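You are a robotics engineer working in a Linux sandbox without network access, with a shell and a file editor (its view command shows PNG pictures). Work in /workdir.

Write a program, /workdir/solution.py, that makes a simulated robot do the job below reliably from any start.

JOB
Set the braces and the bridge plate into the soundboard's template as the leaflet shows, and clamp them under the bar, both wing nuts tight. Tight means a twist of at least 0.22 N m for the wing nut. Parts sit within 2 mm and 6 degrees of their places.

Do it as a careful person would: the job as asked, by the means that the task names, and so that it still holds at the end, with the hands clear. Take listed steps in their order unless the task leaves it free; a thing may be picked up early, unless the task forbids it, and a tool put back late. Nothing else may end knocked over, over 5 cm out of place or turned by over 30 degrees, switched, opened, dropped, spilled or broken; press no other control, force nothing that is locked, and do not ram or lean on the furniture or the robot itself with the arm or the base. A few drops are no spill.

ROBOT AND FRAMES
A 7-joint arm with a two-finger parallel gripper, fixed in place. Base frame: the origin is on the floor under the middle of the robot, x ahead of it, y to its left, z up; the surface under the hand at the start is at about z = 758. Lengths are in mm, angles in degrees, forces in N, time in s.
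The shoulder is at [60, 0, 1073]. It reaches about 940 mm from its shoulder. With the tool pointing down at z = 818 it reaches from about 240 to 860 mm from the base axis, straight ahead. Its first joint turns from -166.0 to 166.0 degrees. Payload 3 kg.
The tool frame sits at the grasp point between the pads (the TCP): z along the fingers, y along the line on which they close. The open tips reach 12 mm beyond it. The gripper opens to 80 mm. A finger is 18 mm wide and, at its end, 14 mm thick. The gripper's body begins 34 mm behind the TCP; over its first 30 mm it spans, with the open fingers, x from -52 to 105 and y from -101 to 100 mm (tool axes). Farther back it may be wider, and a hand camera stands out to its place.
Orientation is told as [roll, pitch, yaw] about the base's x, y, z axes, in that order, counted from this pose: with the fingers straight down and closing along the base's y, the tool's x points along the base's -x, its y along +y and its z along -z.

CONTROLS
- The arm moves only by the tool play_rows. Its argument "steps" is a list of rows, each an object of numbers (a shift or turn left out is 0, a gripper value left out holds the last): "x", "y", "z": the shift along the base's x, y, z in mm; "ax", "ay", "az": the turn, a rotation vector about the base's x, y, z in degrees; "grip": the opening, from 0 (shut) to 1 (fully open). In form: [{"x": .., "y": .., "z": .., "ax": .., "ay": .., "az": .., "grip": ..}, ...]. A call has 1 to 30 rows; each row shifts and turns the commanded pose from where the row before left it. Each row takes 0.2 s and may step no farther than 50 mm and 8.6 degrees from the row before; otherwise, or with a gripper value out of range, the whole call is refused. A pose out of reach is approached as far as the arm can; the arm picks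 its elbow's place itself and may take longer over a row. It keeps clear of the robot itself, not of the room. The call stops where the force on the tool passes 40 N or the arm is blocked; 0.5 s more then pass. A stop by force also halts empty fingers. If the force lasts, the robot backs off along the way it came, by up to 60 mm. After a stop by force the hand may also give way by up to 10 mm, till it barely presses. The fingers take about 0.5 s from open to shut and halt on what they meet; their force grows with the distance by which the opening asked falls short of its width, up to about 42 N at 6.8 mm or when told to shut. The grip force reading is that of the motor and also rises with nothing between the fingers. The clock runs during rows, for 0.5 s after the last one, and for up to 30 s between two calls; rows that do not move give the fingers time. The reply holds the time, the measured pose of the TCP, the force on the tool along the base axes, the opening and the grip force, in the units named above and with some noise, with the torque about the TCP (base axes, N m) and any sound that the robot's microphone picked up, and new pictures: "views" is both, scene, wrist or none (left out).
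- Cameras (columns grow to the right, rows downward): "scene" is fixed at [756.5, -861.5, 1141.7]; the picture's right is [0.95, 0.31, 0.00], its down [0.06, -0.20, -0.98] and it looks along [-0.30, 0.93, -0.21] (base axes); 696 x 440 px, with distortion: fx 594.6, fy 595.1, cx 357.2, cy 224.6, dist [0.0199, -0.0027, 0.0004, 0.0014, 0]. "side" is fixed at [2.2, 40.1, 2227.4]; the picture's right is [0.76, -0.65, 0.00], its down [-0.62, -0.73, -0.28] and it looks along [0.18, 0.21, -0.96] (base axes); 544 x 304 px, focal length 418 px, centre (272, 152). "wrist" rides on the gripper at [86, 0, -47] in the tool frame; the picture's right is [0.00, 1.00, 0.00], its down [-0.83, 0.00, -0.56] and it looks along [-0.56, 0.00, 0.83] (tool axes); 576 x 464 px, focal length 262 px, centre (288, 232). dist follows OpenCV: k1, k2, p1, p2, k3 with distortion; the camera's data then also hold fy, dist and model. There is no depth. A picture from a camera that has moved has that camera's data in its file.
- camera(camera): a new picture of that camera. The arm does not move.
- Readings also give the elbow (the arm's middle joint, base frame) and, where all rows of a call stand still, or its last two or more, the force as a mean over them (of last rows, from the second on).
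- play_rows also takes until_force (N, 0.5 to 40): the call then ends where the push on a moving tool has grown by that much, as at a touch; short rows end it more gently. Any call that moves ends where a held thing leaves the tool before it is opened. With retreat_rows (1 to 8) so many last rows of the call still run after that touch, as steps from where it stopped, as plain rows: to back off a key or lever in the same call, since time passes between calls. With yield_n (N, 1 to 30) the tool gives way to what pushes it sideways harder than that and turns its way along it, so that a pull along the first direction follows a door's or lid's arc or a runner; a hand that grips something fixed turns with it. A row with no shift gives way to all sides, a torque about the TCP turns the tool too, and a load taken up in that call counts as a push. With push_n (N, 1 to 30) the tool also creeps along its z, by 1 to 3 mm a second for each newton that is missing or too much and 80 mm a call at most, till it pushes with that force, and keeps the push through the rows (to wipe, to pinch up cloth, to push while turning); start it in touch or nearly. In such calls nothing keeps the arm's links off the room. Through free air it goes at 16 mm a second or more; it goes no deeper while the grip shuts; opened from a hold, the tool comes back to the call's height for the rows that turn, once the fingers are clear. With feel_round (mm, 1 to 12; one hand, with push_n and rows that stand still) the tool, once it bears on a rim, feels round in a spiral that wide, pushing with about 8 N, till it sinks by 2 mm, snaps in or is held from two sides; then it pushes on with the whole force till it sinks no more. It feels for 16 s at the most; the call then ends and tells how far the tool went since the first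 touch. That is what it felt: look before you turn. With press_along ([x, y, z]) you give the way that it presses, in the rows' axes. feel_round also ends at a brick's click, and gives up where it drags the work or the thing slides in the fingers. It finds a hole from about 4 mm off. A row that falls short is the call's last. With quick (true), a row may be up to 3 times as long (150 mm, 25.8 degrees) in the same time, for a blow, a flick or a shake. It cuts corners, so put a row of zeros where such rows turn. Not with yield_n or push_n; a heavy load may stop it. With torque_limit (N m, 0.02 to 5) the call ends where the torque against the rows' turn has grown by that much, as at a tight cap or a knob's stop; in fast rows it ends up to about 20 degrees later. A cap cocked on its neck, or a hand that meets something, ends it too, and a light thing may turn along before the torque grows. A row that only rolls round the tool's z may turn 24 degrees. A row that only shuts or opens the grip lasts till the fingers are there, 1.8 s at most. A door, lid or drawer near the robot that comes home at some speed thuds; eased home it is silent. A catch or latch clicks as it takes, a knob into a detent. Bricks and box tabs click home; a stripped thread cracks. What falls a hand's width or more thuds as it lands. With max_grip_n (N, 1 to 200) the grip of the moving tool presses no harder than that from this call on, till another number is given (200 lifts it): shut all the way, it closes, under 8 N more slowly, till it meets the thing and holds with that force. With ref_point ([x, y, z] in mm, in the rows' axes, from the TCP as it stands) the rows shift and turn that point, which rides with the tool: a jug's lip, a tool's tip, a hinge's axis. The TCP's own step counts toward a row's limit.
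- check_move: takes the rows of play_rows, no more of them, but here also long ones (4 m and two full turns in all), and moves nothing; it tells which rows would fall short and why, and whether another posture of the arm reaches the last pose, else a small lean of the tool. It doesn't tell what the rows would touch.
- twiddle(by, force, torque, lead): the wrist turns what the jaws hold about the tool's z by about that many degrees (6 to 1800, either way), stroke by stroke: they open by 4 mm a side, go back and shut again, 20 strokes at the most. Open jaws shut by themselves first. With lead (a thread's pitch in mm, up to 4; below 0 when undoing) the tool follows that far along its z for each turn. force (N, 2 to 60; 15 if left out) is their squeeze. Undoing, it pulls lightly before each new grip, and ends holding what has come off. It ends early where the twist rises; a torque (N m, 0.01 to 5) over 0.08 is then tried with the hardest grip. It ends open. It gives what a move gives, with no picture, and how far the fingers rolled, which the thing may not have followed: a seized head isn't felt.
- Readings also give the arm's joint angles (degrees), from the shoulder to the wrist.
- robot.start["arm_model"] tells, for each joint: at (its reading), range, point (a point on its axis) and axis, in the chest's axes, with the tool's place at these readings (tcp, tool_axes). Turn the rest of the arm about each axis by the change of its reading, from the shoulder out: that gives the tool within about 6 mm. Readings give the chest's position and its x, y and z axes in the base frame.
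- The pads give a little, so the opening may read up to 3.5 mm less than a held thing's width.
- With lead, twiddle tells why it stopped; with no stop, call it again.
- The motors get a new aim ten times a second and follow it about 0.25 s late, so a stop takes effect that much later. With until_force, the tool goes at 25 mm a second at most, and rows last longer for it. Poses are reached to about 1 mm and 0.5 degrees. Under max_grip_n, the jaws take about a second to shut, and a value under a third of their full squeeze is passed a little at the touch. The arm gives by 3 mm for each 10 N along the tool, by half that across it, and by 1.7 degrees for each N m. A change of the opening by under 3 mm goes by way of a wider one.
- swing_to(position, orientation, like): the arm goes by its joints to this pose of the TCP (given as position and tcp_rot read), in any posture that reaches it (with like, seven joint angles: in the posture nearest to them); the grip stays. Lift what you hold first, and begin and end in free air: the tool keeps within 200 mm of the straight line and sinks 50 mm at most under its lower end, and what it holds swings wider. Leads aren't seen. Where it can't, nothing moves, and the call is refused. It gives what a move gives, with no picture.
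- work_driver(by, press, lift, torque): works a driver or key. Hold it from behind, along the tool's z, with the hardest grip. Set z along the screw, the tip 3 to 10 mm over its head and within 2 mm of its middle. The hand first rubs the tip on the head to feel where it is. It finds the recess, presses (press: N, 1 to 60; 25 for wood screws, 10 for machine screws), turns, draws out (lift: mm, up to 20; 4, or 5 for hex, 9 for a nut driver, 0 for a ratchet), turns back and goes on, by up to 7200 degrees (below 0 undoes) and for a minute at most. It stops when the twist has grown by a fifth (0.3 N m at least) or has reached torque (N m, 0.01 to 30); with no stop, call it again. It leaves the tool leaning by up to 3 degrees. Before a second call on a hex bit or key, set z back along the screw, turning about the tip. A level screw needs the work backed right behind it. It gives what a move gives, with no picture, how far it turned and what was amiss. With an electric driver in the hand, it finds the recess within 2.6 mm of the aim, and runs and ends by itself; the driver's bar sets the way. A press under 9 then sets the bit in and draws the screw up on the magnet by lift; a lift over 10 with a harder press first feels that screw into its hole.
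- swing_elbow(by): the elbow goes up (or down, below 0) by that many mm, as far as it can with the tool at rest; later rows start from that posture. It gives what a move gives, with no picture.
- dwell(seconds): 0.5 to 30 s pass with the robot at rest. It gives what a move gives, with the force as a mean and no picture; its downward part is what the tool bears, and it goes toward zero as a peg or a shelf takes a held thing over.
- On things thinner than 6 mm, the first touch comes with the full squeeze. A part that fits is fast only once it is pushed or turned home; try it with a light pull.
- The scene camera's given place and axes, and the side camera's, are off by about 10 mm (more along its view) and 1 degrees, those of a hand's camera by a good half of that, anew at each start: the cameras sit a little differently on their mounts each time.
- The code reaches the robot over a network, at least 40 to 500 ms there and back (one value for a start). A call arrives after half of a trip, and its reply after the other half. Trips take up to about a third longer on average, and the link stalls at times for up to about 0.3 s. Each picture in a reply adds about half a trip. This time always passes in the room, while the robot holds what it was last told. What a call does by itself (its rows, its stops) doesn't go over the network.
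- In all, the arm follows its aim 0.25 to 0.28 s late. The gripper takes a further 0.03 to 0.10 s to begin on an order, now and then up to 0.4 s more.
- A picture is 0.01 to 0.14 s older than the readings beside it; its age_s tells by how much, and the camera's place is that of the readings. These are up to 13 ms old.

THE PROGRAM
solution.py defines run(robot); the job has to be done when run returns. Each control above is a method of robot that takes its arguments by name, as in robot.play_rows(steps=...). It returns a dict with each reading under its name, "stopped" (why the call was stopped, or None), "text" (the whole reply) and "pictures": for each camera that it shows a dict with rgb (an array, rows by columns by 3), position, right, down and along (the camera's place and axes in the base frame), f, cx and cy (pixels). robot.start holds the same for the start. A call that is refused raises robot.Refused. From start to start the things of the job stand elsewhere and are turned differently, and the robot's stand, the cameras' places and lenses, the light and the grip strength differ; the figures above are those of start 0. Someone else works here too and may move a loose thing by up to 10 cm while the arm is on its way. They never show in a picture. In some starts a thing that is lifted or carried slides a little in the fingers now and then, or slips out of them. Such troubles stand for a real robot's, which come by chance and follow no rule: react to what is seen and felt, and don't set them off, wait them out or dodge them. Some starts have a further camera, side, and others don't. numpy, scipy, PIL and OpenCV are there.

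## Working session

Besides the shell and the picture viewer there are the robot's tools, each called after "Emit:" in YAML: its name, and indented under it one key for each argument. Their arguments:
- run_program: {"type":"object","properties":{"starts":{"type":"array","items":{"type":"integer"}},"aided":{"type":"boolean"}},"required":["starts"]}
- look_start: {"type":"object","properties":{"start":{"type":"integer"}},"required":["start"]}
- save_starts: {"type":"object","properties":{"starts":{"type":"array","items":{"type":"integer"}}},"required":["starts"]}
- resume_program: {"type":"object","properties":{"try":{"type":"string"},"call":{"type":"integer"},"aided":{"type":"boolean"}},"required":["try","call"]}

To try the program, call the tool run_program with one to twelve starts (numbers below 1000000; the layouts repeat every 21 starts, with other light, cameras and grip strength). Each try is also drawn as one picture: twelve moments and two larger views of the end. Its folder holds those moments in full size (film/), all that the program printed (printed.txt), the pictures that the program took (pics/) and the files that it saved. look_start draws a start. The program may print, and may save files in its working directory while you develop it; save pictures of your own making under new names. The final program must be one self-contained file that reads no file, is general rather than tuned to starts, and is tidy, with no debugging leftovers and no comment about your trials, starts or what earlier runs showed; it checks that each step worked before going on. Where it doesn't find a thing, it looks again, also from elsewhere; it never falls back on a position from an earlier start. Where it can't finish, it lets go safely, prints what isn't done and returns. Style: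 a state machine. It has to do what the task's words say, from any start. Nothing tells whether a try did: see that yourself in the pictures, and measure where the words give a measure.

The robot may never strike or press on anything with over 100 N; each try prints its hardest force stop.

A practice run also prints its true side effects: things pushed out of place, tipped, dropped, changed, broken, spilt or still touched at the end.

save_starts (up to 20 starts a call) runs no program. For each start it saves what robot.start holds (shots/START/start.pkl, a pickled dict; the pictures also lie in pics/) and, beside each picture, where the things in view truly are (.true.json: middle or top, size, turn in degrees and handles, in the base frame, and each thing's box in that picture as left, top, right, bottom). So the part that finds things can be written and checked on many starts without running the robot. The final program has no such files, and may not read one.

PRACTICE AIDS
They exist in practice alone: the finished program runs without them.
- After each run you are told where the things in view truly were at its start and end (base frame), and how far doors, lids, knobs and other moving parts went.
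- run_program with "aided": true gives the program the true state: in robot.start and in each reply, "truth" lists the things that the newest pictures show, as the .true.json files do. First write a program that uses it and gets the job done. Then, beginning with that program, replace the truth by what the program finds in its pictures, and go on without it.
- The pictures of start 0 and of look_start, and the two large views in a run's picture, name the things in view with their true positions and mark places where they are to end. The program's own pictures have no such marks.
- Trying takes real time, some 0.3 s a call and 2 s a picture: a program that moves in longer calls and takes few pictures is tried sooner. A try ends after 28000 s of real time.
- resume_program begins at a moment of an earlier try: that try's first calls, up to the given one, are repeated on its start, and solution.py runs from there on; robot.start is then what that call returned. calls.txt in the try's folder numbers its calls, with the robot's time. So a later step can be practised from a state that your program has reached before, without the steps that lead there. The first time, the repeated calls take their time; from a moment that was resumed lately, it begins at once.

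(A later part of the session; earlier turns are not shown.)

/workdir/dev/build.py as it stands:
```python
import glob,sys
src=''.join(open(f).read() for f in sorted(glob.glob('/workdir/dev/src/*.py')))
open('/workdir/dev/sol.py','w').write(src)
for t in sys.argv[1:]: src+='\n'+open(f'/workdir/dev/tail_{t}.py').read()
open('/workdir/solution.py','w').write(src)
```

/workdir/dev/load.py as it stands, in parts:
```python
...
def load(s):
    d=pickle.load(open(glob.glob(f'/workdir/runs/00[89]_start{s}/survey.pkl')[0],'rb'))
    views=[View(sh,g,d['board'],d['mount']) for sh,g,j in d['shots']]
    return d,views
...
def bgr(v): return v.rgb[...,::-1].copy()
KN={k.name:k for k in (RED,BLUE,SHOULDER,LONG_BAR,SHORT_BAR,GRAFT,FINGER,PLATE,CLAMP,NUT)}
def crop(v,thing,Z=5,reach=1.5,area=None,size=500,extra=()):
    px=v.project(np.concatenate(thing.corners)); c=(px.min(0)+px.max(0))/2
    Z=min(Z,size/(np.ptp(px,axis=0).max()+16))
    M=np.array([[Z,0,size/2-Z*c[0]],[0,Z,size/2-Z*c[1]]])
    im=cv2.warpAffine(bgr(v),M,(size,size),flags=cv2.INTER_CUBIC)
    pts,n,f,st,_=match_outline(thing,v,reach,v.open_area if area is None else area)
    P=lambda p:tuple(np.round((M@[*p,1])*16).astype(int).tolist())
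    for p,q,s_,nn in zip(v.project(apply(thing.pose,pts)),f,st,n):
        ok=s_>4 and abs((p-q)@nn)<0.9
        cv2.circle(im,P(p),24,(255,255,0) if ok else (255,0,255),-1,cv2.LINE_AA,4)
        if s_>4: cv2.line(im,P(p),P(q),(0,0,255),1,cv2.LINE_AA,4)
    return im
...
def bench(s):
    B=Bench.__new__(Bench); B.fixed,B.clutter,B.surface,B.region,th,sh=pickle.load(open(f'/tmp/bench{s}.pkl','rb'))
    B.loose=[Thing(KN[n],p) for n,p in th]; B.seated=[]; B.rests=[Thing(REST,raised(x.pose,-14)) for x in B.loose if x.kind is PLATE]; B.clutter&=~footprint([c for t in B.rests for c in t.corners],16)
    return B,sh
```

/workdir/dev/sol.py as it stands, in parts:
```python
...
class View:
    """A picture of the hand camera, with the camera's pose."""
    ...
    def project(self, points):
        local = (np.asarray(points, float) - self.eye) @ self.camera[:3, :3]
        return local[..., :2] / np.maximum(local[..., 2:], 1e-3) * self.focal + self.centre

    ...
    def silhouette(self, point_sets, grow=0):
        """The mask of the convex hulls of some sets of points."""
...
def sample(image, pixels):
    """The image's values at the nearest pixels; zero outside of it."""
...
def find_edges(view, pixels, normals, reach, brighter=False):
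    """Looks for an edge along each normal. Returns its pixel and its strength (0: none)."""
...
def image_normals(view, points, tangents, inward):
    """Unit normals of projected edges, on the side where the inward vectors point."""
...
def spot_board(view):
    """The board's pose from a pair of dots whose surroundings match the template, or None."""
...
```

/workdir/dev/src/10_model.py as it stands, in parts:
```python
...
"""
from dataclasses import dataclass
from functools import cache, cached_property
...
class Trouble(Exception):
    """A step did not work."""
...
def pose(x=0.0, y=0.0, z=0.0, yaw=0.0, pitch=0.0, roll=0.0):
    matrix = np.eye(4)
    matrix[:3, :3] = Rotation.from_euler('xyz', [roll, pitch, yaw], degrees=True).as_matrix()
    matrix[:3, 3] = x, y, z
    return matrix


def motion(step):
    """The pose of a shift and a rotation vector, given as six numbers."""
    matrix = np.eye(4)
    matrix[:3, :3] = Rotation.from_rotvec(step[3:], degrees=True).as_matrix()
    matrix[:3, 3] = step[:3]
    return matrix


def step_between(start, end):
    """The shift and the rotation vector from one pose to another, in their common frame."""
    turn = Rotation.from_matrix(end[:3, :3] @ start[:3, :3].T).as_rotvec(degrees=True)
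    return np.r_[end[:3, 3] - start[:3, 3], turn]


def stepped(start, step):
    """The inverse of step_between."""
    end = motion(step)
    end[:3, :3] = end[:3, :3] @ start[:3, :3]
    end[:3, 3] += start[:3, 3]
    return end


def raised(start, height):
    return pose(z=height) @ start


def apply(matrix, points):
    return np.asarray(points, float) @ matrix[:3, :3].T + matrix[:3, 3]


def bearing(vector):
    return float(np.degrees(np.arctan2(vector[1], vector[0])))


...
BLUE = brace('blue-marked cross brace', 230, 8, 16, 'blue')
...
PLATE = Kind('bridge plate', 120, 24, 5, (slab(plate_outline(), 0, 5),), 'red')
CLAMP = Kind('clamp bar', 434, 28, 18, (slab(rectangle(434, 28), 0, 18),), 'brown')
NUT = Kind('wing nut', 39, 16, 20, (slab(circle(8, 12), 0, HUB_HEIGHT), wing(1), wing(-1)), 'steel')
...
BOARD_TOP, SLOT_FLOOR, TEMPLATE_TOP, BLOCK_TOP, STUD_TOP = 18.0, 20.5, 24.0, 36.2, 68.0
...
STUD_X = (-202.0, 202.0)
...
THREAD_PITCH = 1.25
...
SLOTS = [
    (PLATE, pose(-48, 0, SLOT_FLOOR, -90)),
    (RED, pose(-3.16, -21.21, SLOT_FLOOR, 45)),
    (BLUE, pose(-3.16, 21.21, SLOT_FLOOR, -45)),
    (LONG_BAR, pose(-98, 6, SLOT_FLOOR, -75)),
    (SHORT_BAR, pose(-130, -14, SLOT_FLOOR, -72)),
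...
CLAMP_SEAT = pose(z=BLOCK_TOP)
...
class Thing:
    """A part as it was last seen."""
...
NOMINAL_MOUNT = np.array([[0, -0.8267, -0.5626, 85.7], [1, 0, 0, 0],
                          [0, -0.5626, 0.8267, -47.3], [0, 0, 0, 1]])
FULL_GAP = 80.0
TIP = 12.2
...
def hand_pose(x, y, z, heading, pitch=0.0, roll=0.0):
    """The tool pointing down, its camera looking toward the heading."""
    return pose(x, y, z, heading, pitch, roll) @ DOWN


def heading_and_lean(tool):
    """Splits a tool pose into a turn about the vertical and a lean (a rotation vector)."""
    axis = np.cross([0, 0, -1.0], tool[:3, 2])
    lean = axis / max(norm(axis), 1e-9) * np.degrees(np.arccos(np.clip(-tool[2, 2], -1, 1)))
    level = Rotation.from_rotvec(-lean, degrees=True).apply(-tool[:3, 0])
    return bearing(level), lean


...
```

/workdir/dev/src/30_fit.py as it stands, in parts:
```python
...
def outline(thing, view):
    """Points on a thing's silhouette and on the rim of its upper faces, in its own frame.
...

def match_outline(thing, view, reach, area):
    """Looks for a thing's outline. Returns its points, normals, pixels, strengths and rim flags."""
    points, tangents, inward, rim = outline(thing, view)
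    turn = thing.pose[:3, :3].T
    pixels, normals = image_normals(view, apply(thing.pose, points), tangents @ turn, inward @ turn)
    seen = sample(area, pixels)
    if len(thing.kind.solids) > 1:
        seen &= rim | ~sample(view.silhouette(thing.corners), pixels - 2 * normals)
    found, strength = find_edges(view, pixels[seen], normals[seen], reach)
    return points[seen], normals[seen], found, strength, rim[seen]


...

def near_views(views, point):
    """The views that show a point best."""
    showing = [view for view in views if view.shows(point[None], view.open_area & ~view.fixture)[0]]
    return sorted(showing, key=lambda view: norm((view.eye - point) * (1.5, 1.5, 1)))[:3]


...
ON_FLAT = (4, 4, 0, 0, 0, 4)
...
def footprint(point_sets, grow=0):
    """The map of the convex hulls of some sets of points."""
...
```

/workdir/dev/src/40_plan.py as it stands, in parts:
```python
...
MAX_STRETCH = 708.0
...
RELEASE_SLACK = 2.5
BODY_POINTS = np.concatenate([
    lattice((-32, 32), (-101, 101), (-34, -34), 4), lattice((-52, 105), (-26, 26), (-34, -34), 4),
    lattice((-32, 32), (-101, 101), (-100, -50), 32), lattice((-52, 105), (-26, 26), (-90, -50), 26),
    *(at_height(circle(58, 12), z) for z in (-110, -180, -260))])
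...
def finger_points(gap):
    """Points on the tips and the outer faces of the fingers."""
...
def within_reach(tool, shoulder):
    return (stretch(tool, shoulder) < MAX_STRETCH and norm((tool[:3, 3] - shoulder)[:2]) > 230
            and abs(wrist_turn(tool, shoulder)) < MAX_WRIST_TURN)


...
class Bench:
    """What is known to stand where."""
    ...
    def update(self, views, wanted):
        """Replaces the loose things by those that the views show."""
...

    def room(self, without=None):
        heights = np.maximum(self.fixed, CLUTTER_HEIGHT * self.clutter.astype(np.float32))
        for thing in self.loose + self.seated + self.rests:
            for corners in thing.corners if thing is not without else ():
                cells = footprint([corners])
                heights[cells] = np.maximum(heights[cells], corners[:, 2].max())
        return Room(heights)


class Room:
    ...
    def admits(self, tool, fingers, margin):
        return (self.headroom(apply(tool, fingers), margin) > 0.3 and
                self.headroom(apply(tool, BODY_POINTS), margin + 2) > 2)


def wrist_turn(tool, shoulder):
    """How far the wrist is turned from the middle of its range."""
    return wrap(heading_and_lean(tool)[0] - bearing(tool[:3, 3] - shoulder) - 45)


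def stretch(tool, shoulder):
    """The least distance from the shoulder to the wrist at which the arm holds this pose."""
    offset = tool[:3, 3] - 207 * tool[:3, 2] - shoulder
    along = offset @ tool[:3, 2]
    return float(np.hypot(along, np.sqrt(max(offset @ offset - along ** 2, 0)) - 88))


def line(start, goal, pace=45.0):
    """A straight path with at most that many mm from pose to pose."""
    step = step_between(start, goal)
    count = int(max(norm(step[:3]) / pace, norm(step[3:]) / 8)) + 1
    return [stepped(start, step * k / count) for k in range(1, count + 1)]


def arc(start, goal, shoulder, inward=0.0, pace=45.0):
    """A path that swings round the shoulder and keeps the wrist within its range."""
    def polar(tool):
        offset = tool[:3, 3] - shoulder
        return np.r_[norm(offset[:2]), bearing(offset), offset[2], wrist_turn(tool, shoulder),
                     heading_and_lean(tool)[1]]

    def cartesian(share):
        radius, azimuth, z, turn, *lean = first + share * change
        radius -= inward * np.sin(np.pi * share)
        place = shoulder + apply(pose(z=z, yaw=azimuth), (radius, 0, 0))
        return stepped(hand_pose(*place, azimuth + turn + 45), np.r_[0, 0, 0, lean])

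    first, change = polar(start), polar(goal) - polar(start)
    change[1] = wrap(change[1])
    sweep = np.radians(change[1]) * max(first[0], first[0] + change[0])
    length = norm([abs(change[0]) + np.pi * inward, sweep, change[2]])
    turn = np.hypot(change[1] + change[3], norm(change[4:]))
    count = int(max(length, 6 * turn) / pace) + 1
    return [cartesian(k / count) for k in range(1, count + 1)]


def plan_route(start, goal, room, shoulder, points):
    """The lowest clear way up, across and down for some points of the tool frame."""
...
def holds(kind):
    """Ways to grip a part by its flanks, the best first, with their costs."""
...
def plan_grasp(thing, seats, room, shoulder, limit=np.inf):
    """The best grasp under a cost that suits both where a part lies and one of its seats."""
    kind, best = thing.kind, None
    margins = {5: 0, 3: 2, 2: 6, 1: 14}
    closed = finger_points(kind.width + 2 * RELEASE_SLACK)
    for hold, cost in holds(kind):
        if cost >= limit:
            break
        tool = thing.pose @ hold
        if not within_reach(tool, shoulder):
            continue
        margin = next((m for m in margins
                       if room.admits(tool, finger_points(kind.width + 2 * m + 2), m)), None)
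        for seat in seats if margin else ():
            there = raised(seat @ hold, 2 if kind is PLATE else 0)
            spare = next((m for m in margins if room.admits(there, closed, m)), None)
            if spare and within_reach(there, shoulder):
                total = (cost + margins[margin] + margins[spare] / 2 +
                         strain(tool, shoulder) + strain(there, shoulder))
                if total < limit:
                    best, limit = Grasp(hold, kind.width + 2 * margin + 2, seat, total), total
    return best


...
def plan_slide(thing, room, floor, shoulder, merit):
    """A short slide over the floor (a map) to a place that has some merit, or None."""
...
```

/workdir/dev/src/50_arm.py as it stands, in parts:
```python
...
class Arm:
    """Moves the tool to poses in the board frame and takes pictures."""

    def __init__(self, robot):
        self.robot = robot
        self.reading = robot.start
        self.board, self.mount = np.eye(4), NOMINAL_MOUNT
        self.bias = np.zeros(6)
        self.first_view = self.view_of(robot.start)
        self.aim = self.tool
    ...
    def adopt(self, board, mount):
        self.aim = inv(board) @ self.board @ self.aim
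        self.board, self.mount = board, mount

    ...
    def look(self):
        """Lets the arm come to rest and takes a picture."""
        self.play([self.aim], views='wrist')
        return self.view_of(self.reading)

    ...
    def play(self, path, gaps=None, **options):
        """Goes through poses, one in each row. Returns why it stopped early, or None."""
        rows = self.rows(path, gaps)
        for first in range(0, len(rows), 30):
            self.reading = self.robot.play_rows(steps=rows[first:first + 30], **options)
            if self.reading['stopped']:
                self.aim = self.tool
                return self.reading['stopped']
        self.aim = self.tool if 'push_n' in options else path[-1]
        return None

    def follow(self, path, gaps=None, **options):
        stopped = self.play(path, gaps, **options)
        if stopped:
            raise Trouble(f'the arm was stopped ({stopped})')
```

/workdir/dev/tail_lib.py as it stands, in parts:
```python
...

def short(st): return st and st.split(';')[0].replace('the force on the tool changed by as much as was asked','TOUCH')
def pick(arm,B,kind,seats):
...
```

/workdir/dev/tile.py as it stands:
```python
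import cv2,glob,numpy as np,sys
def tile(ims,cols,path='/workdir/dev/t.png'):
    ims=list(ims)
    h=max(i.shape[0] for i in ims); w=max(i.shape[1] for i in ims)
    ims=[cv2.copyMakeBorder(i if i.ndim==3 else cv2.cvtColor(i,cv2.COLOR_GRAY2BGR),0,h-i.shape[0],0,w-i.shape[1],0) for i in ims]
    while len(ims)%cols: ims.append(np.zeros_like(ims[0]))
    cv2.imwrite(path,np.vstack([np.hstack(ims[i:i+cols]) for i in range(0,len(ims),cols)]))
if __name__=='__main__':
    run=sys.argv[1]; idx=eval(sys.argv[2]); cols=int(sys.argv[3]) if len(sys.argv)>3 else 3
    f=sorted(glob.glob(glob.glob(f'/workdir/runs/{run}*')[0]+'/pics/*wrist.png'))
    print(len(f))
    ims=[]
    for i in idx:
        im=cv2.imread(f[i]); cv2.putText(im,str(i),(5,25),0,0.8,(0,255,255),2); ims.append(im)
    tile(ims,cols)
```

```bash
cd /workdir; python3 - <<'EOF'
p='dev/src/40_plan.py'; s=open(p).read()
s=s.replace('''        if not within_reach(tool, shoulder):
            continue
        margin = next((m for m in margins
                       if room.admits(tool, finger_points(kind.width + 2 * m + 2), m)), None)
        for seat in seats if margin else ():
''','''        if not (room.admits(tool, opened[1], 1) and within_reach(tool, shoulder)):
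            continue
        margin = next(m for m in margins if room.admits(tool, opened[m], m))
        for seat in seats:
''')
s=s.replace('''    closed = finger_points(kind.width + 2 * RELEASE_SLACK)
    for hold, cost in holds(kind):''','''    closed = finger_points(kind.width + 2 * RELEASE_SLACK)
    opened = {margin: finger_points(kind.width + 2 * margin + 2) for margin in margins}
    for hold, cost in holds(kind):''')
s=s.replace('''def line(start, goal, pace=45.0):''','''def drawn_in(tool, shoulder, room=None):
    """A pose for looking, moved toward the robot until it is within reach and clear."""
    for _ in range(30):
        if stretch(tool, shoulder) < MAX_STRETCH - 3 and (
                room is None or room.admits(tool, finger_points(FULL_GAP), 10)):
            break
        back = (shoulder - tool[:3, 3])[:2]
        tool = pose(*back / norm(back) * 10, 3) @ tool
    return tool


def line(start, goal, pace=45.0):''')
s=s.replace('''def arc(start, goal, shoulder''','''def screw(start, axis, angle, sink, pace):
    """A clockwise turn about a vertical axis, with at most that many degrees from pose to pose."""
    count = int(np.ceil(abs(angle) / pace))
    return [pose(*axis, -sink * k / count, -angle * k / count) @ pose(*-axis) @ start
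            for k in range(1, count + 1)]


def arc(start, goal, shoulder''')
open(p,'w').write(s)
p='dev/src/50_arm.py'; s=open(p).read()
s=s.replace('''            if self.reading['stopped']:
                self.aim = self.tool
                return self.reading['stopped']
''','''            stopped = self.reading['stopped']
            if stopped:
                self.aim = self.tool
                if 'left the tool' in stopped:
                    raise Trouble('the part has left the hand')
                return stopped
''')
s=s.rstrip('\n')+'''

    def set_gap(self, gap):
        self.follow([self.aim], [gap])

    def rise(self, height):
        self.follow(line(self.aim, raised(self.aim, height), 15))

    def correct(self, goal, tolerance):
        """Makes up for the error with which the arm has come to rest at a goal."""
        error = step_between(self.tool, goal)
        if norm(error[:3]) > tolerance or norm(error[3:]) > tolerance / 2:
            self.play([*line(self.aim, stepped(self.aim, error), 3), stepped(self.aim, error)],
                      until_force=5)

    def lower(self, z, force, pace=1.5):
        """Goes straight down to a height. Tells whether it touched something on the way."""
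        goal = raised(self.aim, z - self.tool[2, 3])
        return self.play(line(self.aim, goal, pace), until_force=force) is not None

    def twist(self):
        """The torque against a clockwise turn, as a mean of some readings."""
        torques = []
        for _ in range(3):
            self.follow([self.aim])
            torques.append(self.reading['torque'][2])
        return np.mean(torques)


'''
open(p,'w').write(s)
EOF
cat > dev/src/60_job.py <<'EOF'
# ---------------------------------------------------------------------------- the job

# Poses of the hand: x, y, z, heading, pitch.
CALIBRATION_POSES = [(0, -40, 250, 90, 15), (-30, -20, 170, 170, 10), (40, 0, 140, 90, 28),
                     (40, -70, 130, 90, -10), (100, -20, 170, 10, 10)]
SURVEY_POSES = [(250, -170, 250, 90, 12), (460, -170, 250, 80, 12), (450, 60, 250, 70, 12),
                (260, 70, 250, 80, 12), (-240, -150, 250, 90, 12), (-400, -150, 250, 105, 12),
                (-330, 40, 250, 110, 12)]
BOARD_POSES = [(-110, -50, 170, 90, 18), (0, 40, 170, 90, 18), (110, -50, 170, 90, 18),
               (0, -170, 170, 90, 12)]
SEARCH_SHIFTS = [(0, 0, 0, 0, 0), (50, 40, -40, -25, 5), (-50, 40, -40, 25, 5)]
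PARKING_POSE = (0, -120, 260, 90, 0)
LOOKING_GAP = 70.0
MAX_SETBACKS = 8
MAX_STROKES = 20
TIGHT = 0.4


def seats_for(kind, seat):
    """The poses in which a part fits its seat."""
    yaws = range(0, 360, 30) if kind is NUT else (0,) if kind.mark or kind is PLATE else (0, 180)
    return [seat @ pose(yaw=yaw) for yaw in yaws]


def seating_error(thing, seat):
    """How far a part's ends are beside, and how far above or below, their places."""
    ends = [(x * thing.kind.length / 2, 0, 0) for x in (-1, 1)]
    errors = apply(thing.pose, ends) - apply(seat, ends)
    return norm(errors[:, :2], axis=1).max(), np.abs(errors[:, 2]).max()


class Job:
    """A state machine. Each state is a method that does its work and returns the next state."""

    def __init__(self, robot):
        self.arm = Arm(robot)
        self.steps = [*SLOTS, (CLAMP, CLAMP_SEAT), *((NUT, pose(x, 0, STUD_TOP)) for x in STUD_X)]
        self.bench = None
        self.views = []
        self.part = self.grasp = self.slide = self.hold = None
        self.setbacks = self.searches = 0

    def run(self):
        state = self.find_board
        while state:
            try:
                state = state()
            except (Trouble, self.arm.robot.Refused) as trouble:
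                print(f'{state.__name__}: {trouble}')
                self.setbacks += 1
                if state == self.finish:
                    break
                state = self.recover if self.setbacks <= MAX_SETBACKS else self.finish
        for kind, _ in self.steps:
            print(f'Not done: the {kind.name} is not {"tight" if kind is NUT else "in place"}.')

    # ------------------------------------------------------------------------ helpers

    @property
    def held(self):
        return Thing(self.part.kind, self.arm.tool @ inv(self.hold))

    def travel(self, goal, gap=None):
        """Takes the hand, and what it holds, to a pose."""
        arm = self.arm
        if self.bench is None:
            path = arc(arm.aim, goal, arm.shoulder)
        else:
            points = [BODY_POINTS, finger_points(round(arm.gap)), finger_points(gap or 0)]
            if self.hold is not None:
                points.append(Thing(self.part.kind, inv(self.hold)).underside)
            path = plan_route(arm.aim, goal, self.bench.room(), arm.shoulder, np.concatenate(points))
        arm.follow(path, [gap])

    def look_from(self, poses):
        views = []
        for tool in poses:
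            self.travel(drawn_in(tool, self.arm.shoulder, self.bench and self.bench.room()), FULL_GAP)
            views.append(self.arm.look())
        return views

    def look_round(self, thing):
        """Two views of a thing from above, one from either side."""
        yaw = bearing(thing.pose[:3, 0])
        heading = min((yaw, yaw + 180), key=lambda heading: abs(
            wrist_turn(hand_pose(*thing.pose[:3, 3], heading), self.arm.shoulder)))
        length = min(thing.kind.length, 230)
        return self.look_from([pose(*thing.pose[:3, 3], heading) @
                               hand_pose(15 - 0.2 * length, side, 60 + 0.3 * length, 0)
                               for side in (-55, 55)])

    def hover(self, tool):
        """Comes above a pose for taking hold, and makes sure that the part is still there."""
        room, fingers = self.bench.room(), finger_points(LOOKING_GAP)
        height = next((h for h in (50, 65) if room.admits(raised(tool, h), fingers, 5)), 80)
        self.travel(raised(tool, height), LOOKING_GAP)
        view = self.arm.look()
        slack = (0.3, 1, 0, 0, 0, 1) if self.part.kind is CLAMP else (1.5, 1.5, 0, 0, 0, 2)
        seen, support = fit(self.part, [view], slack, (6, 3, 1.5))
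        if support < 0.3:
            raise Trouble(f'the {self.part.kind.name} is not where it was')
        self.part.pose = seen.pose

    def check_grip(self):
        if not -3.6 < self.arm.gap - self.part.kind.width < 1.5:
            raise Trouble(f'the {self.part.kind.name} is not between the fingers')

    def regard_held(self):
        """Measures how the part sits in the hand."""
        view = self.arm.look()
        self.check_grip()
        seen, support = fit_held(self.held, view)
        if support < 0.25:
            raise Trouble(f'the {self.part.kind.name} is not recognised in the hand')
        self.hold = inv(seen.pose) @ view.tool

    def let_go(self):
        self.arm.set_gap(self.part.kind.width + 2 * RELEASE_SLACK)
        self.hold = None
        self.arm.rise(40)

    def step_done(self, thing):
        self.bench.seated.append(thing)
        self.steps.pop(0)
        self.setbacks = self.searches = 0

    # ------------------------------------------------------------------------ looking

    def find_board(self):
        arm = self.arm
        azimuth = bearing(arm.tool[:3, 3] - arm.shoulder)
        board = spot_board(arm.first_view) if not self.setbacks else None
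        for radius, turn in product((420, 540), (0, 35, -35, 70, -70, 105, -105)):
            if board is not None:
                break
            place = arm.shoulder + apply(pose(yaw=azimuth + turn), (radius, 0, 0))
            self.travel(hand_pose(*place, azimuth + turn, 10))
            board = spot_board(arm.look())
        if board is None:
            raise Trouble('the template is not seen')
        arm.adopt(board, NOMINAL_MOUNT)
        return self.calibrate

    def calibrate(self):
        self.views = self.look_from([hand_pose(*numbers) for numbers in CALIBRATION_POSES])
        self.arm.adopt(*calibrate(self.views, self.arm.board))
        return self.survey

    def survey(self):
        """Looks over the whole bench, each time from other places."""
        shift = SEARCH_SHIFTS[self.searches % len(SEARCH_SHIFTS)]
        poses = SURVEY_POSES + (BOARD_POSES if self.bench else [])
        views = self.views + self.look_from([hand_pose(*np.add(numbers, shift)) for numbers in poses])
        self.views = []
        self.searches += 1
        self.bench = self.bench or Bench(views)
        self.bench.update(views, [kind for kind, _ in self.steps])
        return self.choose

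    def choose(self):
        """Picks the part for the next step, and the way to get hold of it."""
        if not self.steps:
            return self.finish
        kind, seat = self.steps[0]
        seats, shoulder = seats_for(kind, seat), self.arm.shoulder
        rooms = {thing: self.bench.room(thing) for thing in self.bench.loose if thing.kind is kind}
        if not rooms:
            raise Trouble(f'the {kind.name} is not found')
        grasps = {thing: plan_grasp(thing, seats, room, shoulder) for thing, room in rooms.items()}
        self.part = min(grasps, key=lambda thing: grasps[thing].cost if grasps[thing] else np.inf)
        self.grasp = grasps[self.part]
        if self.grasp and self.grasp.cost < 17:
            return self.take

        def ease(moved):
            grasp = plan_grasp(moved, seats, room, shoulder, 12)
            return grasp and 13 - grasp.cost

        def nearness(moved):
            gain = norm(self.part.pose[:2, 3] - shoulder[:2]) - norm(moved.pose[:2, 3] - shoulder[:2])
            return gain > 45 and gain

        room, floor = rooms[self.part], self.bench.floor(self.part)
        self.slide = plan_slide(self.part, room, floor, shoulder, ease)
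        if not self.slide and self.grasp:
            return self.take
        self.slide = self.slide or plan_slide(self.part, room, floor, shoulder, nearness)
        if not self.slide:
            raise Trouble(f'the hand has no room at the {kind.name}')
        return self.slide_clear

    # ------------------------------------------------------------------------ handling

    def slide_clear(self):
        """Presses on a part that the fingers cannot get round, and slides it into the open."""
        arm, part, slide = self.arm, self.part, self.slide
        self.hover(part.pose @ slide.hold)
        tool = part.pose @ slide.hold
        arm.follow(line(arm.aim, raised(tool, 12)), [slide.gap])
        arm.set_gap(slide.gap)
        arm.correct(raised(tool, 12), 0.7)
        if not arm.lower(tool[2, 3] - 4, 2) or arm.tool[2, 3] > tool[2, 3] + 3:
            raise Trouble(f'the top of the {part.kind.name} is not felt')
        arm.follow(line(arm.aim, slide.shift @ arm.aim, 5), push_n=4)
        arm.rise(30)
        part.pose = slide.shift @ part.pose
        seen, support = fit(part, self.look_round(part), ON_FLAT, (10, 5, 3, 1.5))
        if support < 0.4:
            raise Trouble(f'the {part.kind.name} did not slide along')
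        part.pose = seen.pose
        return self.choose

    def take(self):
        arm, part, grasp = self.arm, self.part, self.grasp
        self.hover(part.pose @ grasp.hold)
        tool = part.pose @ grasp.hold
        arm.follow(line(arm.aim, raised(tool, 22)), [grasp.gap])
        arm.set_gap(grasp.gap)
        arm.correct(raised(tool, 22), 0.7)
        arm.lower(tool[2, 3], 5, 5)
        if arm.tool[2, 3] > tool[2, 3] + 2.5:
            raise Trouble(f'the fingers do not get round the {part.kind.name}')
        arm.correct(tool, 0.9)
        arm.set_gap(0)
        self.check_grip()
        offset = step_between(grasp.hold, inv(part.pose) @ arm.tool)
        self.hold = pose(offset[0], 0, offset[2]) @ grasp.hold
        self.bench.loose.remove(part)
        arm.rise(12)
        self.regard_held()
        return self.carry

    def carry(self):
        kind = self.part.kind
        if kind is NUT:
            stud = self.steps[0][1][:3, 3]
            turn = self.stroke_start(stud) - heading_and_lean(self.hold)[0]
            self.grasp.seat = pose(*stud, turn)
        self.travel(raised(self.grasp.seat @ self.hold, self.approach_height()))
        return self.start_nut if kind is NUT else self.seat

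    def approach_height(self):
        """How high above its seat a part is clear of what it has to go into."""
        return {BLUE: 23, CLAMP: STUD_TOP - BLOCK_TOP + 8}.get(self.part.kind, 10)

    def line_up(self):
        """Brings the held part just above its seat. Returns the tool's pose for the seated part."""
        self.regard_held()
        goal = self.grasp.seat @ self.hold
        above = raised(goal, self.approach_height() - 3)
        self.arm.follow(line(self.arm.aim, above, 10) + [above])
        self.arm.correct(above, 0.5)
        return goal

    def seat(self):
        """Lowers the part, and feels round wherever it bears on a rim."""
        arm = self.arm
        for _ in range(3):
            goal = self.line_up()
            tips = apply(goal, finger_points(self.part.kind.width))
            home = goal[2, 3] + max(TEMPLATE_TOP - tips[:, 2].min(), 0)
            for _ in range(4):
                arm.lower(home - 3, 3)
                before = arm.tool[2, 3]
                if before > home + 1:
                    arm.play([arm.aim] * 2, push_n=8, feel_round=4 if self.part.kind is CLAMP else 3)
                if arm.tool[2, 3] < home + 1:
                    return self.check_seated
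                if arm.tool[2, 3] > before - 1.5:
                    break
            arm.rise(goal[2, 3] + self.approach_height() - arm.tool[2, 3])
        raise Trouble(f'the {self.part.kind.name} does not go into its place')

    def check_seated(self):
        self.let_go()
        thing = Thing(self.part.kind, self.grasp.seat)
        self.bench.loose.append(thing)
        seen, support = fit(thing, self.look_round(thing), (1.5, 1.5, 2, 2, 2, 1), (7, 4, 2, 1.5))
        if support < 0.3:
            raise Trouble(f'the {thing.kind.name} is not seen in its place')
        if max(seating_error(seen, thing.pose)) > (3 if thing.kind is CLAMP else 1.8):
            thing.pose = seen.pose
            self.setbacks += 1
            return self.choose if self.setbacks <= MAX_SETBACKS else self.finish
        self.bench.loose.remove(thing)
        self.step_done(thing)
        return self.choose

    # ------------------------------------------------------------------------ the nuts

    def stroke_start(self, stud):
        """The heading from which the wrist can make half a turn clockwise, and some more."""
        return bearing(stud - self.arm.shoulder) + 135

    def start_nut(self):
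        """Sets the nut on its stud and turns it under a light push until the thread takes it."""
        arm, axis = self.arm, self.grasp.seat[:2, 3]
        for attempt in range(3):
            goal = self.line_up()
            arm.lower(goal[2, 3] - 7, 3)
            if attempt:
                arm.play([arm.aim] * 2, push_n=5, feel_round=2)
            arm.follow(screw(arm.aim, axis, 180, 0, 8), push_n=4)
            if arm.tool[2, 3] < goal[2, 3] - 3.5:
                return self.run_nut_down
            arm.rise(goal[2, 3] + self.approach_height() - arm.tool[2, 3])
            arm.follow(screw(arm.aim, axis, -180, 0, 8))
        raise Trouble('the wing nut does not go onto its stud')

    def run_nut_down(self):
        """Half a turn at a time, with the fingers on the hub, until the nut is tight."""
        arm, stud = self.arm, self.grasp.seat[:3, 3]
        arm.set_gap(50)
        self.hold = None
        z = BLOCK_TOP + CLAMP.height + TIP + 4
        start = hand_pose(*stud[:2], z, self.stroke_start(stud))
        end = screw(start, stud[:2], 180, THREAD_PITCH / 2, 180)[0]
        arm.follow(line(arm.aim, end, 5))
        for stroke in range(MAX_STROKES):
            arm.set_gap(50)
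            arm.follow(screw(end, stud[:2], -180, -THREAD_PITCH / 2, 22.5))
            arm.set_gap(0)
            self.check_grip()
            path = screw(start, stud[:2], 180, THREAD_PITCH / 2, 22.5 if stroke < 8 else 9)
            if arm.play(path, torque_limit=0.2) and self.tighten(end):
                break
        else:
            raise Trouble('the wing nut does not get tight')
        arm.set_gap(50)
        arm.rise(45)
        if stroke < 7:
            raise Trouble('the wing nut is stuck before it reaches the bar')
        self.step_done(Thing(NUT, pose(*stud[:2], BLOCK_TOP + CLAMP.height, heading_and_lean(arm.tool)[0])))
        return self.choose

    def tighten(self, end):
        """Turns on in small steps, to the end of the stroke at most. Tells whether the nut is tight."""
        arm = self.arm
        left = (heading_and_lean(arm.aim)[0] - heading_and_lean(end)[0] + 90) % 360 - 90
        for tool in screw(arm.aim, end[:2, 3], max(left, 0) + 15, 0, 3):
            if arm.reading['torque'][2] > TIGHT - 0.05 and arm.twist() > TIGHT:
                return True
            arm.follow([tool])
        arm.set_gap(50)
        arm.follow(line(arm.aim, end))
        return False

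    # ------------------------------------------------------------------------ trouble and end

    def put_back(self):
        """Sets what the hand holds down where it came from, and lifts the empty hand."""
        arm = self.arm
        if self.hold is not None and arm.gap > self.part.kind.width - 3.6:
            back = self.part.pose @ self.hold
            self.travel(raised(back, 15))
            arm.lower(back[2, 3] - 4, 3)
            self.bench.loose.append(self.part)
        if arm.gap > 1 and self.part:
            arm.set_gap(max(arm.gap, self.part.kind.width) + 2 * RELEASE_SLACK)
        self.hold = None
        arm.rise(max(130 - arm.tool[2, 3], 0) if self.bench else 0)

    def recover(self):
        self.put_back()
        if self.bench is None:
            self.arm.adopt(np.eye(4), NOMINAL_MOUNT)
            return self.find_board
        return self.survey

    def finish(self):
        self.put_back()
        if self.bench:
            self.travel(hand_pose(*PARKING_POSE), FULL_GAP)


def run(robot):
    Job(robot).run()
EOF
python3 - <<'EOF'
p='/workdir/dev/src/30_fit.py'; s=open(p).read()
s=s.replace('''def near_views(views, point):''','''def fit_held(thing, view):
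    """Fits a part between the pads, where it can only have slid or pivoted."""
    return fit(thing, [view], (0.1 if thing.kind is CLAMP else 1.5, 1.5, 1, 1, 1, 1), (5, 3, 1.5))


def near_views(views, point):''')
open(p,'w').write(s)
p='/workdir/dev/src/40_plan.py'; s=open(p).read()
s=s.replace('''    def room(self, without=None):''','''    def floor(self, thing):
        """The map of where a thing may be slid to."""
        return self.surface | footprint(thing.corners, 4)

    def room(self, without=None):''')
open(p,'w').write(s)
EOF
cat > dev/tail_log.py <<'EOF'

import pickle,time,sys,inspect
np.set_printoptions(precision=2,suppress=True,linewidth=250)
_LOG=open('log.txt','w'); _FITS=[]; _SHOTS=[]; _J={}
def _log(*a): print(*a,file=_LOG,flush=True)
def _who():
    return '/'.join(f.function for f in inspect.stack(0)[2:7][::-1] if f.function not in('run','_play','_fit','follow','<module>','_state','<listcomp>'))
_fit0=fit
def _fit(thing,views,slack,*a,**k):
    out=_fit0(thing,views,slack,*a,**k); who=_who()
    if 'find_' not in who:
        _log('   fit',who,thing.kind.name[:12],step_between(np.eye(4),inv(thing.pose)@out[0].pose),round(out[1],2),'pics',[v.index for v in views])
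        _FITS.append((who,thing.kind.name,thing.pose.copy(),out[0].pose.copy(),out[1],[v.index for v in views]))
    return out
fit=_fit
_view0=Arm.view_of
def _view(self,reply):
    v=_view0(self,reply); v.index=len(_SHOTS)
    shot=dict(reply['pictures']['wrist']); shot['rgb']=cv2.imencode('.png',np.ascontiguousarray(shot['rgb']))[1]
    _SHOTS.append((shot,self.gap,_J.get('state'))); return v
Arm.view_of=_view
_play0=Arm.play
def _play(self,path,gaps=None,**o):
    try: st=_play0(self,path,gaps,**o)
    except Exception as e:
        _log('   EXC',_who(),e,'at',self.tool[:3,3],'gap',self.gap,'t',self.reading['clock'],self.reading['stopped']); raise
    if st or (set(o)-{'views'}):
        j=_J['job']; ref=j.grasp.seat@j.hold if j.hold is not None and j.grasp and _J['state'] in('seat','start_nut') else path[-1]
        _log('   play',_who(),{k:v for k,v in o.items()},(st or '').split(';')[0].replace('the force on the tool changed by as much as was asked','TOUCH')[8:90],step_between(ref,self.tool),'F',self.force,'T',self.reading['torque'],'gap',self.gap)
    if 'sound' in self.reading['text']: _log('   SOUND',[l for l in self.reading['text'].split('\n') if 'sound' in l])
    return st
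Arm.play=_play
def _wrap_state(name):
    f=getattr(Job,name)
    def _state(self):
        _J['state']=name; _J['job']=self; t=time.process_time()
        _log(name,self.steps[0][0].name if self.steps else '','t',self.arm.reading['clock'],'pic',len(_SHOTS))
        try: nxt=f(self)
        except Exception as e: _log('  TROUBLE',e); raise
        finally:
            pickle.dump(dict(shots=_SHOTS,fits=_FITS,board=self.arm.board,mount=self.arm.mount,shoulder=self.arm.shoulder),open('log.pkl','wb'))
        if name=='survey':
            _log('   loose',[(x.kind.name[:6],*np.round(x.pose[:3,3]).astype(int).tolist(),round(bearing(x.pose[:3,0]))) for x in self.bench.loose],'cpu',round(time.process_time()-t))
            _FITS.append(('bench',[(x.kind.name,x.pose.copy()) for x in self.bench.loose],[(x.kind.name,x.pose.copy()) for x in self.bench.seated],[k.name for k,_ in self.steps],len(_SHOTS)))
        if name=='choose' and self.steps:
            g=self.grasp; _log('   part',self.part.pose[:3,3],round(bearing(self.part.pose[:3,0])),'grasp',g and (g.hold[:3,3],round(heading_and_lean(g.hold)[0]),heading_and_lean(g.hold)[1][:2],g.gap,round(g.cost,1)),'slide',nxt==self.slide_clear and self.slide.shift[:2,3],'cpu',round(time.process_time()-t))
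        return nxt
    _state.__name__=name; setattr(Job,name,_state)
for _n in ('find_board calibrate survey choose slide_clear take carry seat check_seated start_nut run_nut_down recover finish inspect stand_up').split():
    if hasattr(Job,_n): _wrap_state(_n)
EOF
python3 dev/build.py log; python3 -c "import sys; sys.path.insert(0,'dev'); import sol"
```

```text
(no output)
```

Emit:
run_program:
  starts: [12]

```text
start 12: the program ran to its end; ended at 529 s after 239 calls; force stops 0; side effects: none; picture: runs/015_start12/film.png
truly, at the start (base frame, mm): red-marked cross brace middle [132.0, 551.0, 748.0], turned 41.0 degrees; blue-marked cross brace middle [177.0, 662.0, 748.0], turned 45.0 degrees; wide shoulder brace middle [10.0, 609.0, 748.0], turned -94.0 degrees; long tone bar middle [127.0, 777.0, 748.0], turned 101.0 degrees; short tone bar middle [529.0, 153.0, 748.0], turned 42.0 degrees; finger brace middle [454.0, 82.0, 746.0], turned 52.0 degrees; finger brace middle [735.0, 225.0, 746.0], turned 94.0 degrees; finger brace middle [538.0, 20.0, 746.0], turned -157.0 degrees; finger brace middle [781.0, 114.0, 746.0], turned 130.0 degrees; flat neck graft middle [545.0, 106.0, 744.0], turned 28.0 degrees; bridge plate middle [639.0, 214.0, 756.0], turned 50.0 degrees; clamp bar middle [279.0, 263.0, 749.0], turned -46.0 degrees; wing nut middle [575.0, -24.0, 750.0], turned -93.0 degrees; wing nut middle [696.0, 305.0, 750.0], turned 45.0 degrees; bridge plate rest middle [639.0, 214.0, 747.0], turned -40.0 degrees
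truly, at the end (base frame, mm): red-marked cross brace middle [132.0, 551.0, 748.0], turned 41.0 degrees; blue-marked cross brace middle [177.0, 662.0, 748.0], turned 45.0 degrees; wide shoulder brace middle [10.0, 609.0, 748.0], turned -94.0 degrees; long tone bar middle [127.0, 777.0, 748.0], turned 101.0 degrees; short tone bar middle [529.0, 153.0, 748.0], turned 42.0 degrees; finger brace middle [454.0, 82.0, 746.0], turned 52.0 degrees; finger brace middle [735.0, 225.0, 746.0], turned 94.0 degrees; finger brace middle [538.0, 20.0, 746.0], turned -157.0 degrees; finger brace middle [781.0, 114.0, 746.0], turned 130.0 degrees; flat neck graft middle [545.0, 106.0, 744.0], turned 28.0 degrees; bridge plate middle [358.0, 455.0, 763.0], turned -45.0 degrees; clamp bar middle [279.0, 263.0, 749.0], turned -46.0 degrees; wing nut middle [575.0, -24.0, 750.0], turned -93.0 degrees; wing nut middle [696.0, 305.0, 750.0], turned 45.0 degrees; bridge plate rest middle [639.0, 215.0, 747.0], turned -40.0 degrees; leaflet middle [657.0, 570.0, 873.0], turned -44.0 degrees
check_seated: the bridge plate is not seen in its place
choose: the bridge plate is not found
choose: the bridge plate is not found
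choose: the bridge plate is not found
choose: the bridge plate is not found
choose: the bridge plate is not found
choose: the bridge plate is not found
choose: the bridge plate is not found
choose: the bridge plate is not found
Not done: the bridge plate is not in place.
Not done: the red-marked cross brace is not in place.
Not done: the blue-marked cross brace is not in place.
Not done: the long tone bar is not in place.
Not done: the short tone bar is not in place.
Not done: the finger brace is not in place.
Not done: the finger brace is not in place.
Not done: the finger brace is not in place.
Not done: the finger brace is not in place.
Not done: the flat neck graft is not in place.
Not done: the wide shoulder brace is not in place.
Not done: the clamp bar is not in place.
Not done: the wing nut is not tight.
Not done: the wing nut is not tight.
```

```bash
cd /workdir; head -30 runs/015_start12/log.txt | cut -c1-260
cat >> dev/load.py <<'EOF'
class Run:
    def __init__(self,name):
        self.dir=glob.glob(f'/workdir/runs/{name}*')[0]; self.d=pickle.load(open(self.dir+'/log.pkl','rb')); self.fits=[f for f in self.d['fits'] if f[0]!='bench']; self.benches=[f for f in self.d['fits'] if f[0]=='bench']
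    def view(self,i):
        shot,gap,state=self.d['shots'][i]; shot=dict(shot); shot['rgb']=cv2.imdecode(shot['rgb'],1)
        v=View(shot,gap,self.d['board'],self.d['mount']); v.index=i; return v
    def fit_at(self,pic): return [f for f in self.fits if pic in f[5]][-1]
def wire(v,things,col=(0,255,255)):
    im=bgr(v)
    for t in things:
        for so,c in zip(t.kind.solids,t.corners):
            px=v.project(c)
            for a,b,_,_ in so.edges: cv2.line(im,tuple((np.clip(px[a],-9e3,9e3)*8).astype(int).tolist()),tuple((np.clip(px[b],-9e3,9e3)*8).astype(int).tolist()),col,1,cv2.LINE_AA,3)
    return im
EOF
cat > dev/show.py <<'EOF'
# show.py RUN cols pic pic ...  (crop with the fit's overlay; 'f12' = full picture)
from load import *
R=Run(sys.argv[1]); ims=[]
for a in sys.argv[3:]:
    i=int(a.lstrip('f')); v=R.view(i)
    if a[0]=='f': im=bgr(v)
    else:
        f=R.fit_at(i); im=crop(v,Thing(KN[f[1]],f[3]),size=464)
    cv2.putText(im,str(i),(5,25),0,0.8,(0,255,255),2); ims.append(im)
tile(ims,int(sys.argv[2]))
EOF
```

```text
find_board bridge plate t 0.0 pic 1
calibrate bridge plate t 0.0 pic 1
survey bridge plate t 19.9 pic 6
   loose [('wing n', 297, 133, 0, 90), ('wing n', 443, -185, 0, 133), ('flat n', 331, -115, 0, 73), ('finger', 380, 104, 0, -41), ('finger', 283, -197, 0, -83), ('wide s', -403, -138, 0, -49), ('finger', 492, 58, 0, -4), ('short ', 285, -93, 0, 87), ('blue-m',
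choose bridge plate t 47.5 pic 13
   part [320.55  28.24  14.  ] 5 grasp (array([ 0. ,  0. , 14.2]), 180, array([0., 0.]), 36, np.float64(5.0)) slide False cpu 0
take bridge plate t 47.5 pic 13
   fit take/hover bridge plate [0.14 0.14 0.   0.   0.   0.05] 0.48 pics [13]
   play take/correct {'until_force': 5}  [ 0.1  -0.25 -1.34  0.12  0.07  0.05] F [-0.07  0.07 -0.1 ] T [0.02, 0.02, 0.01] gap 36.3
   play take/lower {'until_force': 5}  [ 0.1  -0.25 -1.    0.12  0.07  0.05] F [ 0.57 -1.27  0.9 ] T [0.02, 0.02, 0.01] gap 36.3
   fit take/regard_held/fit_held bridge plate [-0.29  0.03  0.16 -0.39 -0.57  0.05] 0.28 pics [14]
carry bridge plate t 81.2 pic 15
seat bridge plate t 85.9 pic 15
   fit seat/line_up/regard_held/fit_held bridge plate [-0.21  0.04 -0.23 -0.5   0.03  0.01] 0.62 pics [15]
   play seat/line_up/correct {'until_force': 5}  [ 0.05 -0.3   7.03 -0.48 -0.09  0.06] F [-0.71 -0.28  0.1 ] T [0.01, 0.01, 0.0] gap 22.7
   play seat/lower {'until_force': 3} in row 6: TOUCH [-0.02 -0.08  1.33 -0.48 -0.09  0.06] F [ 0.35 -0.35 -0.2 ] T [0.02, -0.03, 0.02] gap 22.7
check_seated bridge plate t 91.0 pic 16
   fit check_seated bridge plate [ 0.27  0.03  0.02 -0.04 -0.05  0.2 ] 0.22 pics [16, 17]
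  TROUBLE the bridge plate is not seen in its place
recover bridge plate t 99.4 pic 18
survey bridge plate t 101.2 pic 18
   loose [('wing n', 443, -185, 0, 133), ('wing n', 297, 133, 0, 91), ('short ', 285, -93, 0, 87), ('wide s', -403, -137, 0, -49), ('finger', 380, 104, 0, -41), ('finger', 492, 58, 0, -5), ('finger', 386, -180, 0, 68), ('long t', -439, 64, 0, -34), ('finger', 
choose bridge plate t 143.8 pic 29
  TROUBLE the bridge plate is not found
recover bridge plate t 143.8 pic 29
survey bridge plate t 151.8 pic 29
   loose [('wing n', 297, 133, 0, 90), ('wing n', 443, -185, 0, 133), ('wide s', -403, -137, 0, -49), ('flat n', 331, -114, 0, 73), ('long t', -439, 64, 0, -34), ('finger', 283, -196, 0, -83), ('finger', 386, -180, 0, 68), ('finger', 492, 58, 0, -4), ('finger'
choose bridge plate t 193.8 pic 40
  TROUBLE the bridge plate is not found
recover bridge plate t 193.8 pic 40
```

```bash
cd /workdir; python3 dev/show.py 015 3 13 14 15 16 17 f17
```

```text
(no output)
```

View /workdir/dev/t.png

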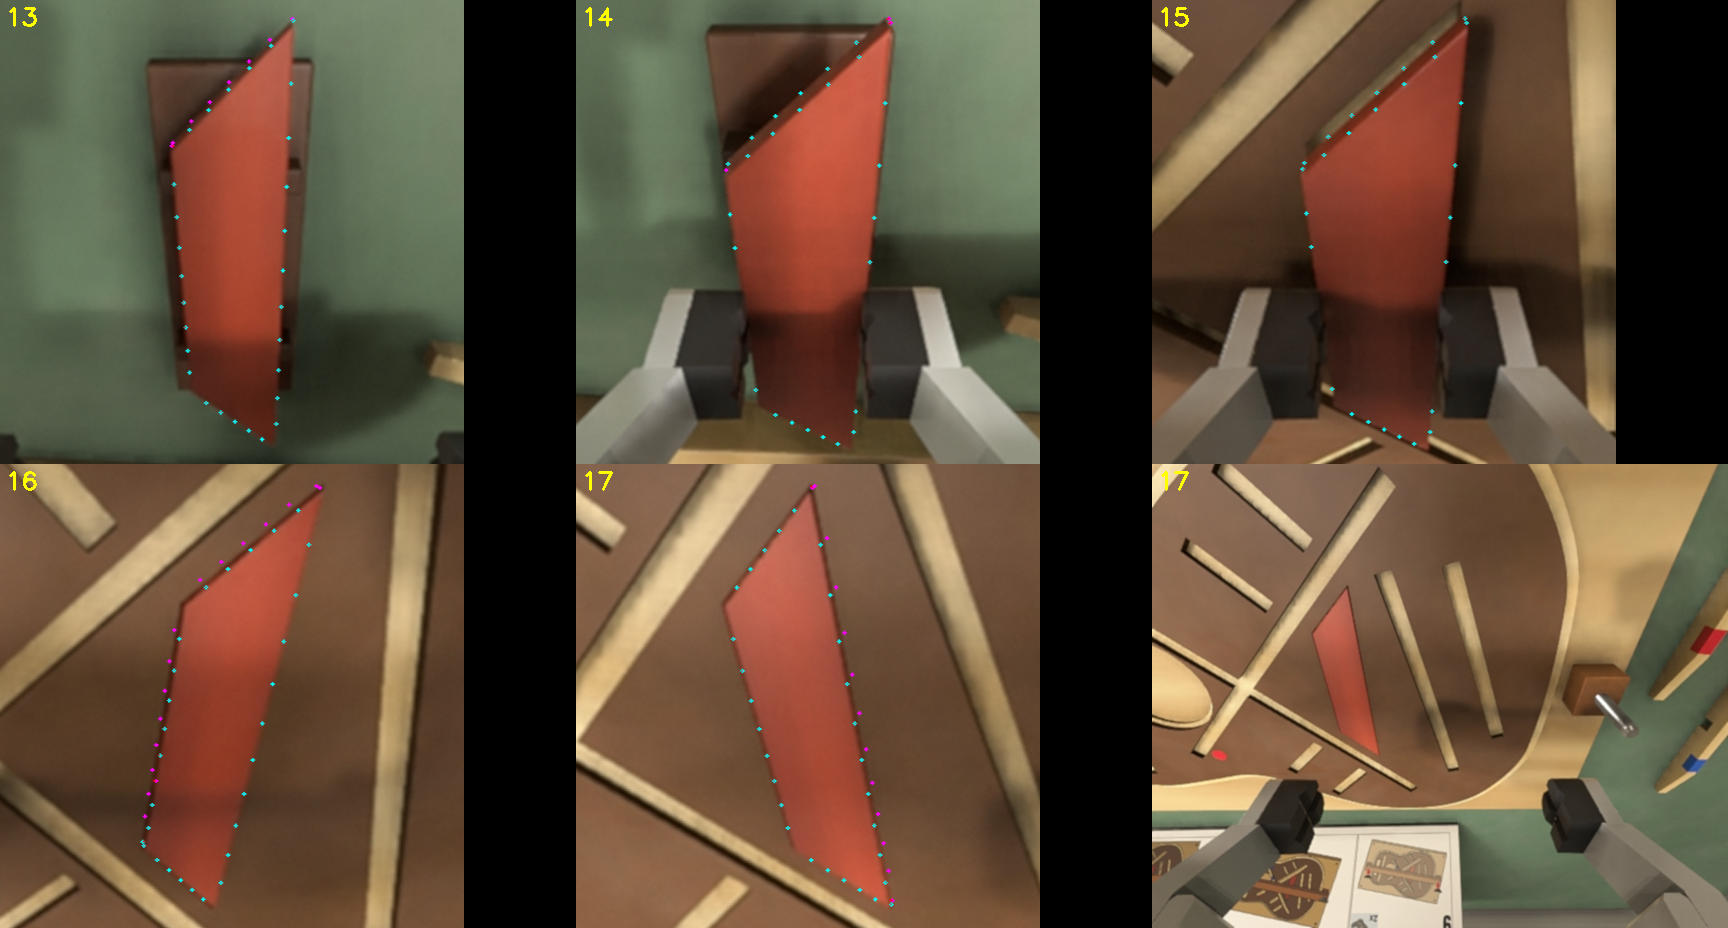

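```bash
cd /workdir; python3 - <<'EOF'
p='/workdir/dev/src/30_fit.py'; s=open(p).read()
a=s.index('def match_outline'); b=s.index('def fit_held')
s=s[:a]+'''Match = namedtuple('Match', 'points tangents rim normals pixels strength')


def match_outline(thing, view, reach):
    """Looks for a thing's outline in a view."""
    points, tangents, inward, rim = outline(thing, view)
    turn = thing.pose[:3, :3].T
    pixels, normals = image_normals(view, apply(thing.pose, points), tangents @ turn, inward @ turn)
    seen = sample(view.open_area, pixels)
    if len(thing.kind.solids) > 1:
        seen &= rim | ~sample(view.silhouette(thing.corners), pixels - 2 * normals)
    return Match(points[seen], tangents[seen], rim[seen], normals[seen],
                 *find_edges(view, pixels[seen], normals[seen], reach))


def fit(thing, views, slack, reaches=(3, 2, 1.5)):
    """Moves a thing onto its edges in some views, and tells how well they bear it out (0 to 1).

    The slack is the likely error of its shift and turn, along its own axes.
    """
    def misfit(x):
        place = thing.pose @ motion(x * slack)
        return np.concatenate([
            np.sum((view.project(apply(place, match.points)) - match.pixels) * match.normals, axis=1)
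            for view, match in zip(views, matches)])

    x = np.zeros(6)
    for reach in reaches:
        moved = Thing(thing.kind, thing.pose @ motion(x * slack))
        matches = [match_outline(moved, view, reach) for view in views]
        points, tangents, rim, _, _, strength = map(np.concatenate, zip(*matches))
        weight = (strength > 4) * np.where(rim, 1, 0.5)
        if np.count_nonzero(weight) < 6:
            return thing, 0.0
        x = least_squares(lambda x: np.r_[misfit(x) * weight, 0.3 * x], x,
                          loss='cauchy', f_scale=0.5, max_nfev=12).x
    borne = (weight > 0) & (np.abs(misfit(x)) < 0.9)
    end = np.abs(points[:, 0]) > thing.kind.length / 2 - 1
    if thing.kind is PLATE:
        end |= np.abs(tangents[:, 1]) > 0.5
    sides = [end & (points[:, 0] > 0), end & (points[:, 0] < 0),
             ~end & (points[:, 1] > 0), ~end & (points[:, 1] <= 0)]
    shares = [max((borne[group].sum() + 0.5) / (group.sum() + 1)
                  for group in (side, side & rim, side & ~rim) if group.sum() >= side.sum() / 3)
              for side in sides]
    return Thing(thing.kind, thing.pose @ motion(x * slack)), float(np.prod(shares) ** 0.5)


'''+s[b:]
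s=s.replace("(0.1 if thing.kind is CLAMP else 1.5, 1.5, 1, 1, 1, 1), (5, 3, 1.5))","(0 if thing.kind is CLAMP else 2, 0.5, 1.5, 0.5, 2, 0.5), (6, 3, 1.5))")
open(p,'w').write(s)
p='/workdir/dev/src/10_model.py'; s=open(p).read()
s=s.replace("from dataclasses import dataclass","from collections import namedtuple\nfrom dataclasses import dataclass")
open(p,'w').write(s)
p='/workdir/dev/load.py'; s=open(p).read()
s=s.replace("pts,n,f,st,_=match_outline(thing,v,reach,v.open_area if area is None else area)","pts,_,_,n,f,st=match_outline(thing,v,reach)")
open(p,'w').write(s)
p='/workdir/dev/src/60_job.py'; s=open(p).read()
s=s.replace("""        if not rooms:
            raise Trouble(f'the {kind.name} is not found')
""","""        if not rooms:
            print(f'The {kind.name} is not found.')
            return self.survey if self.searches < len(SEARCH_SHIFTS) else self.finish
""")
s=s.replace("self.setbacks = self.searches = 0\n\n    # ------------------------------------------------------------------------ looking","self.setbacks = 0\n\n    # ------------------------------------------------------------------------ looking")
s=s.replace("        self.part.pose = seen.pose\n\n    def check_grip","        self.part.pose = seen.pose\n        self.searches = 0\n\n    def check_grip")
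s=s.replace("""        for kind, _ in self.steps:
            print(f'Not done: the {kind.name} is not {"tight" if kind is NUT else "in place"}.')""","""        if self.steps:
            print('Not done:', ', '.join(kind.name for kind, _ in self.steps))""")
s=s.replace("slack = (0.3, 1, 0, 0, 0, 1) if","slack = (0, 1, 0, 0, 0, 1) if")
open(p,'w').write(s)
EOF
python3 dev/build.py log
```

```text
(no output)
```

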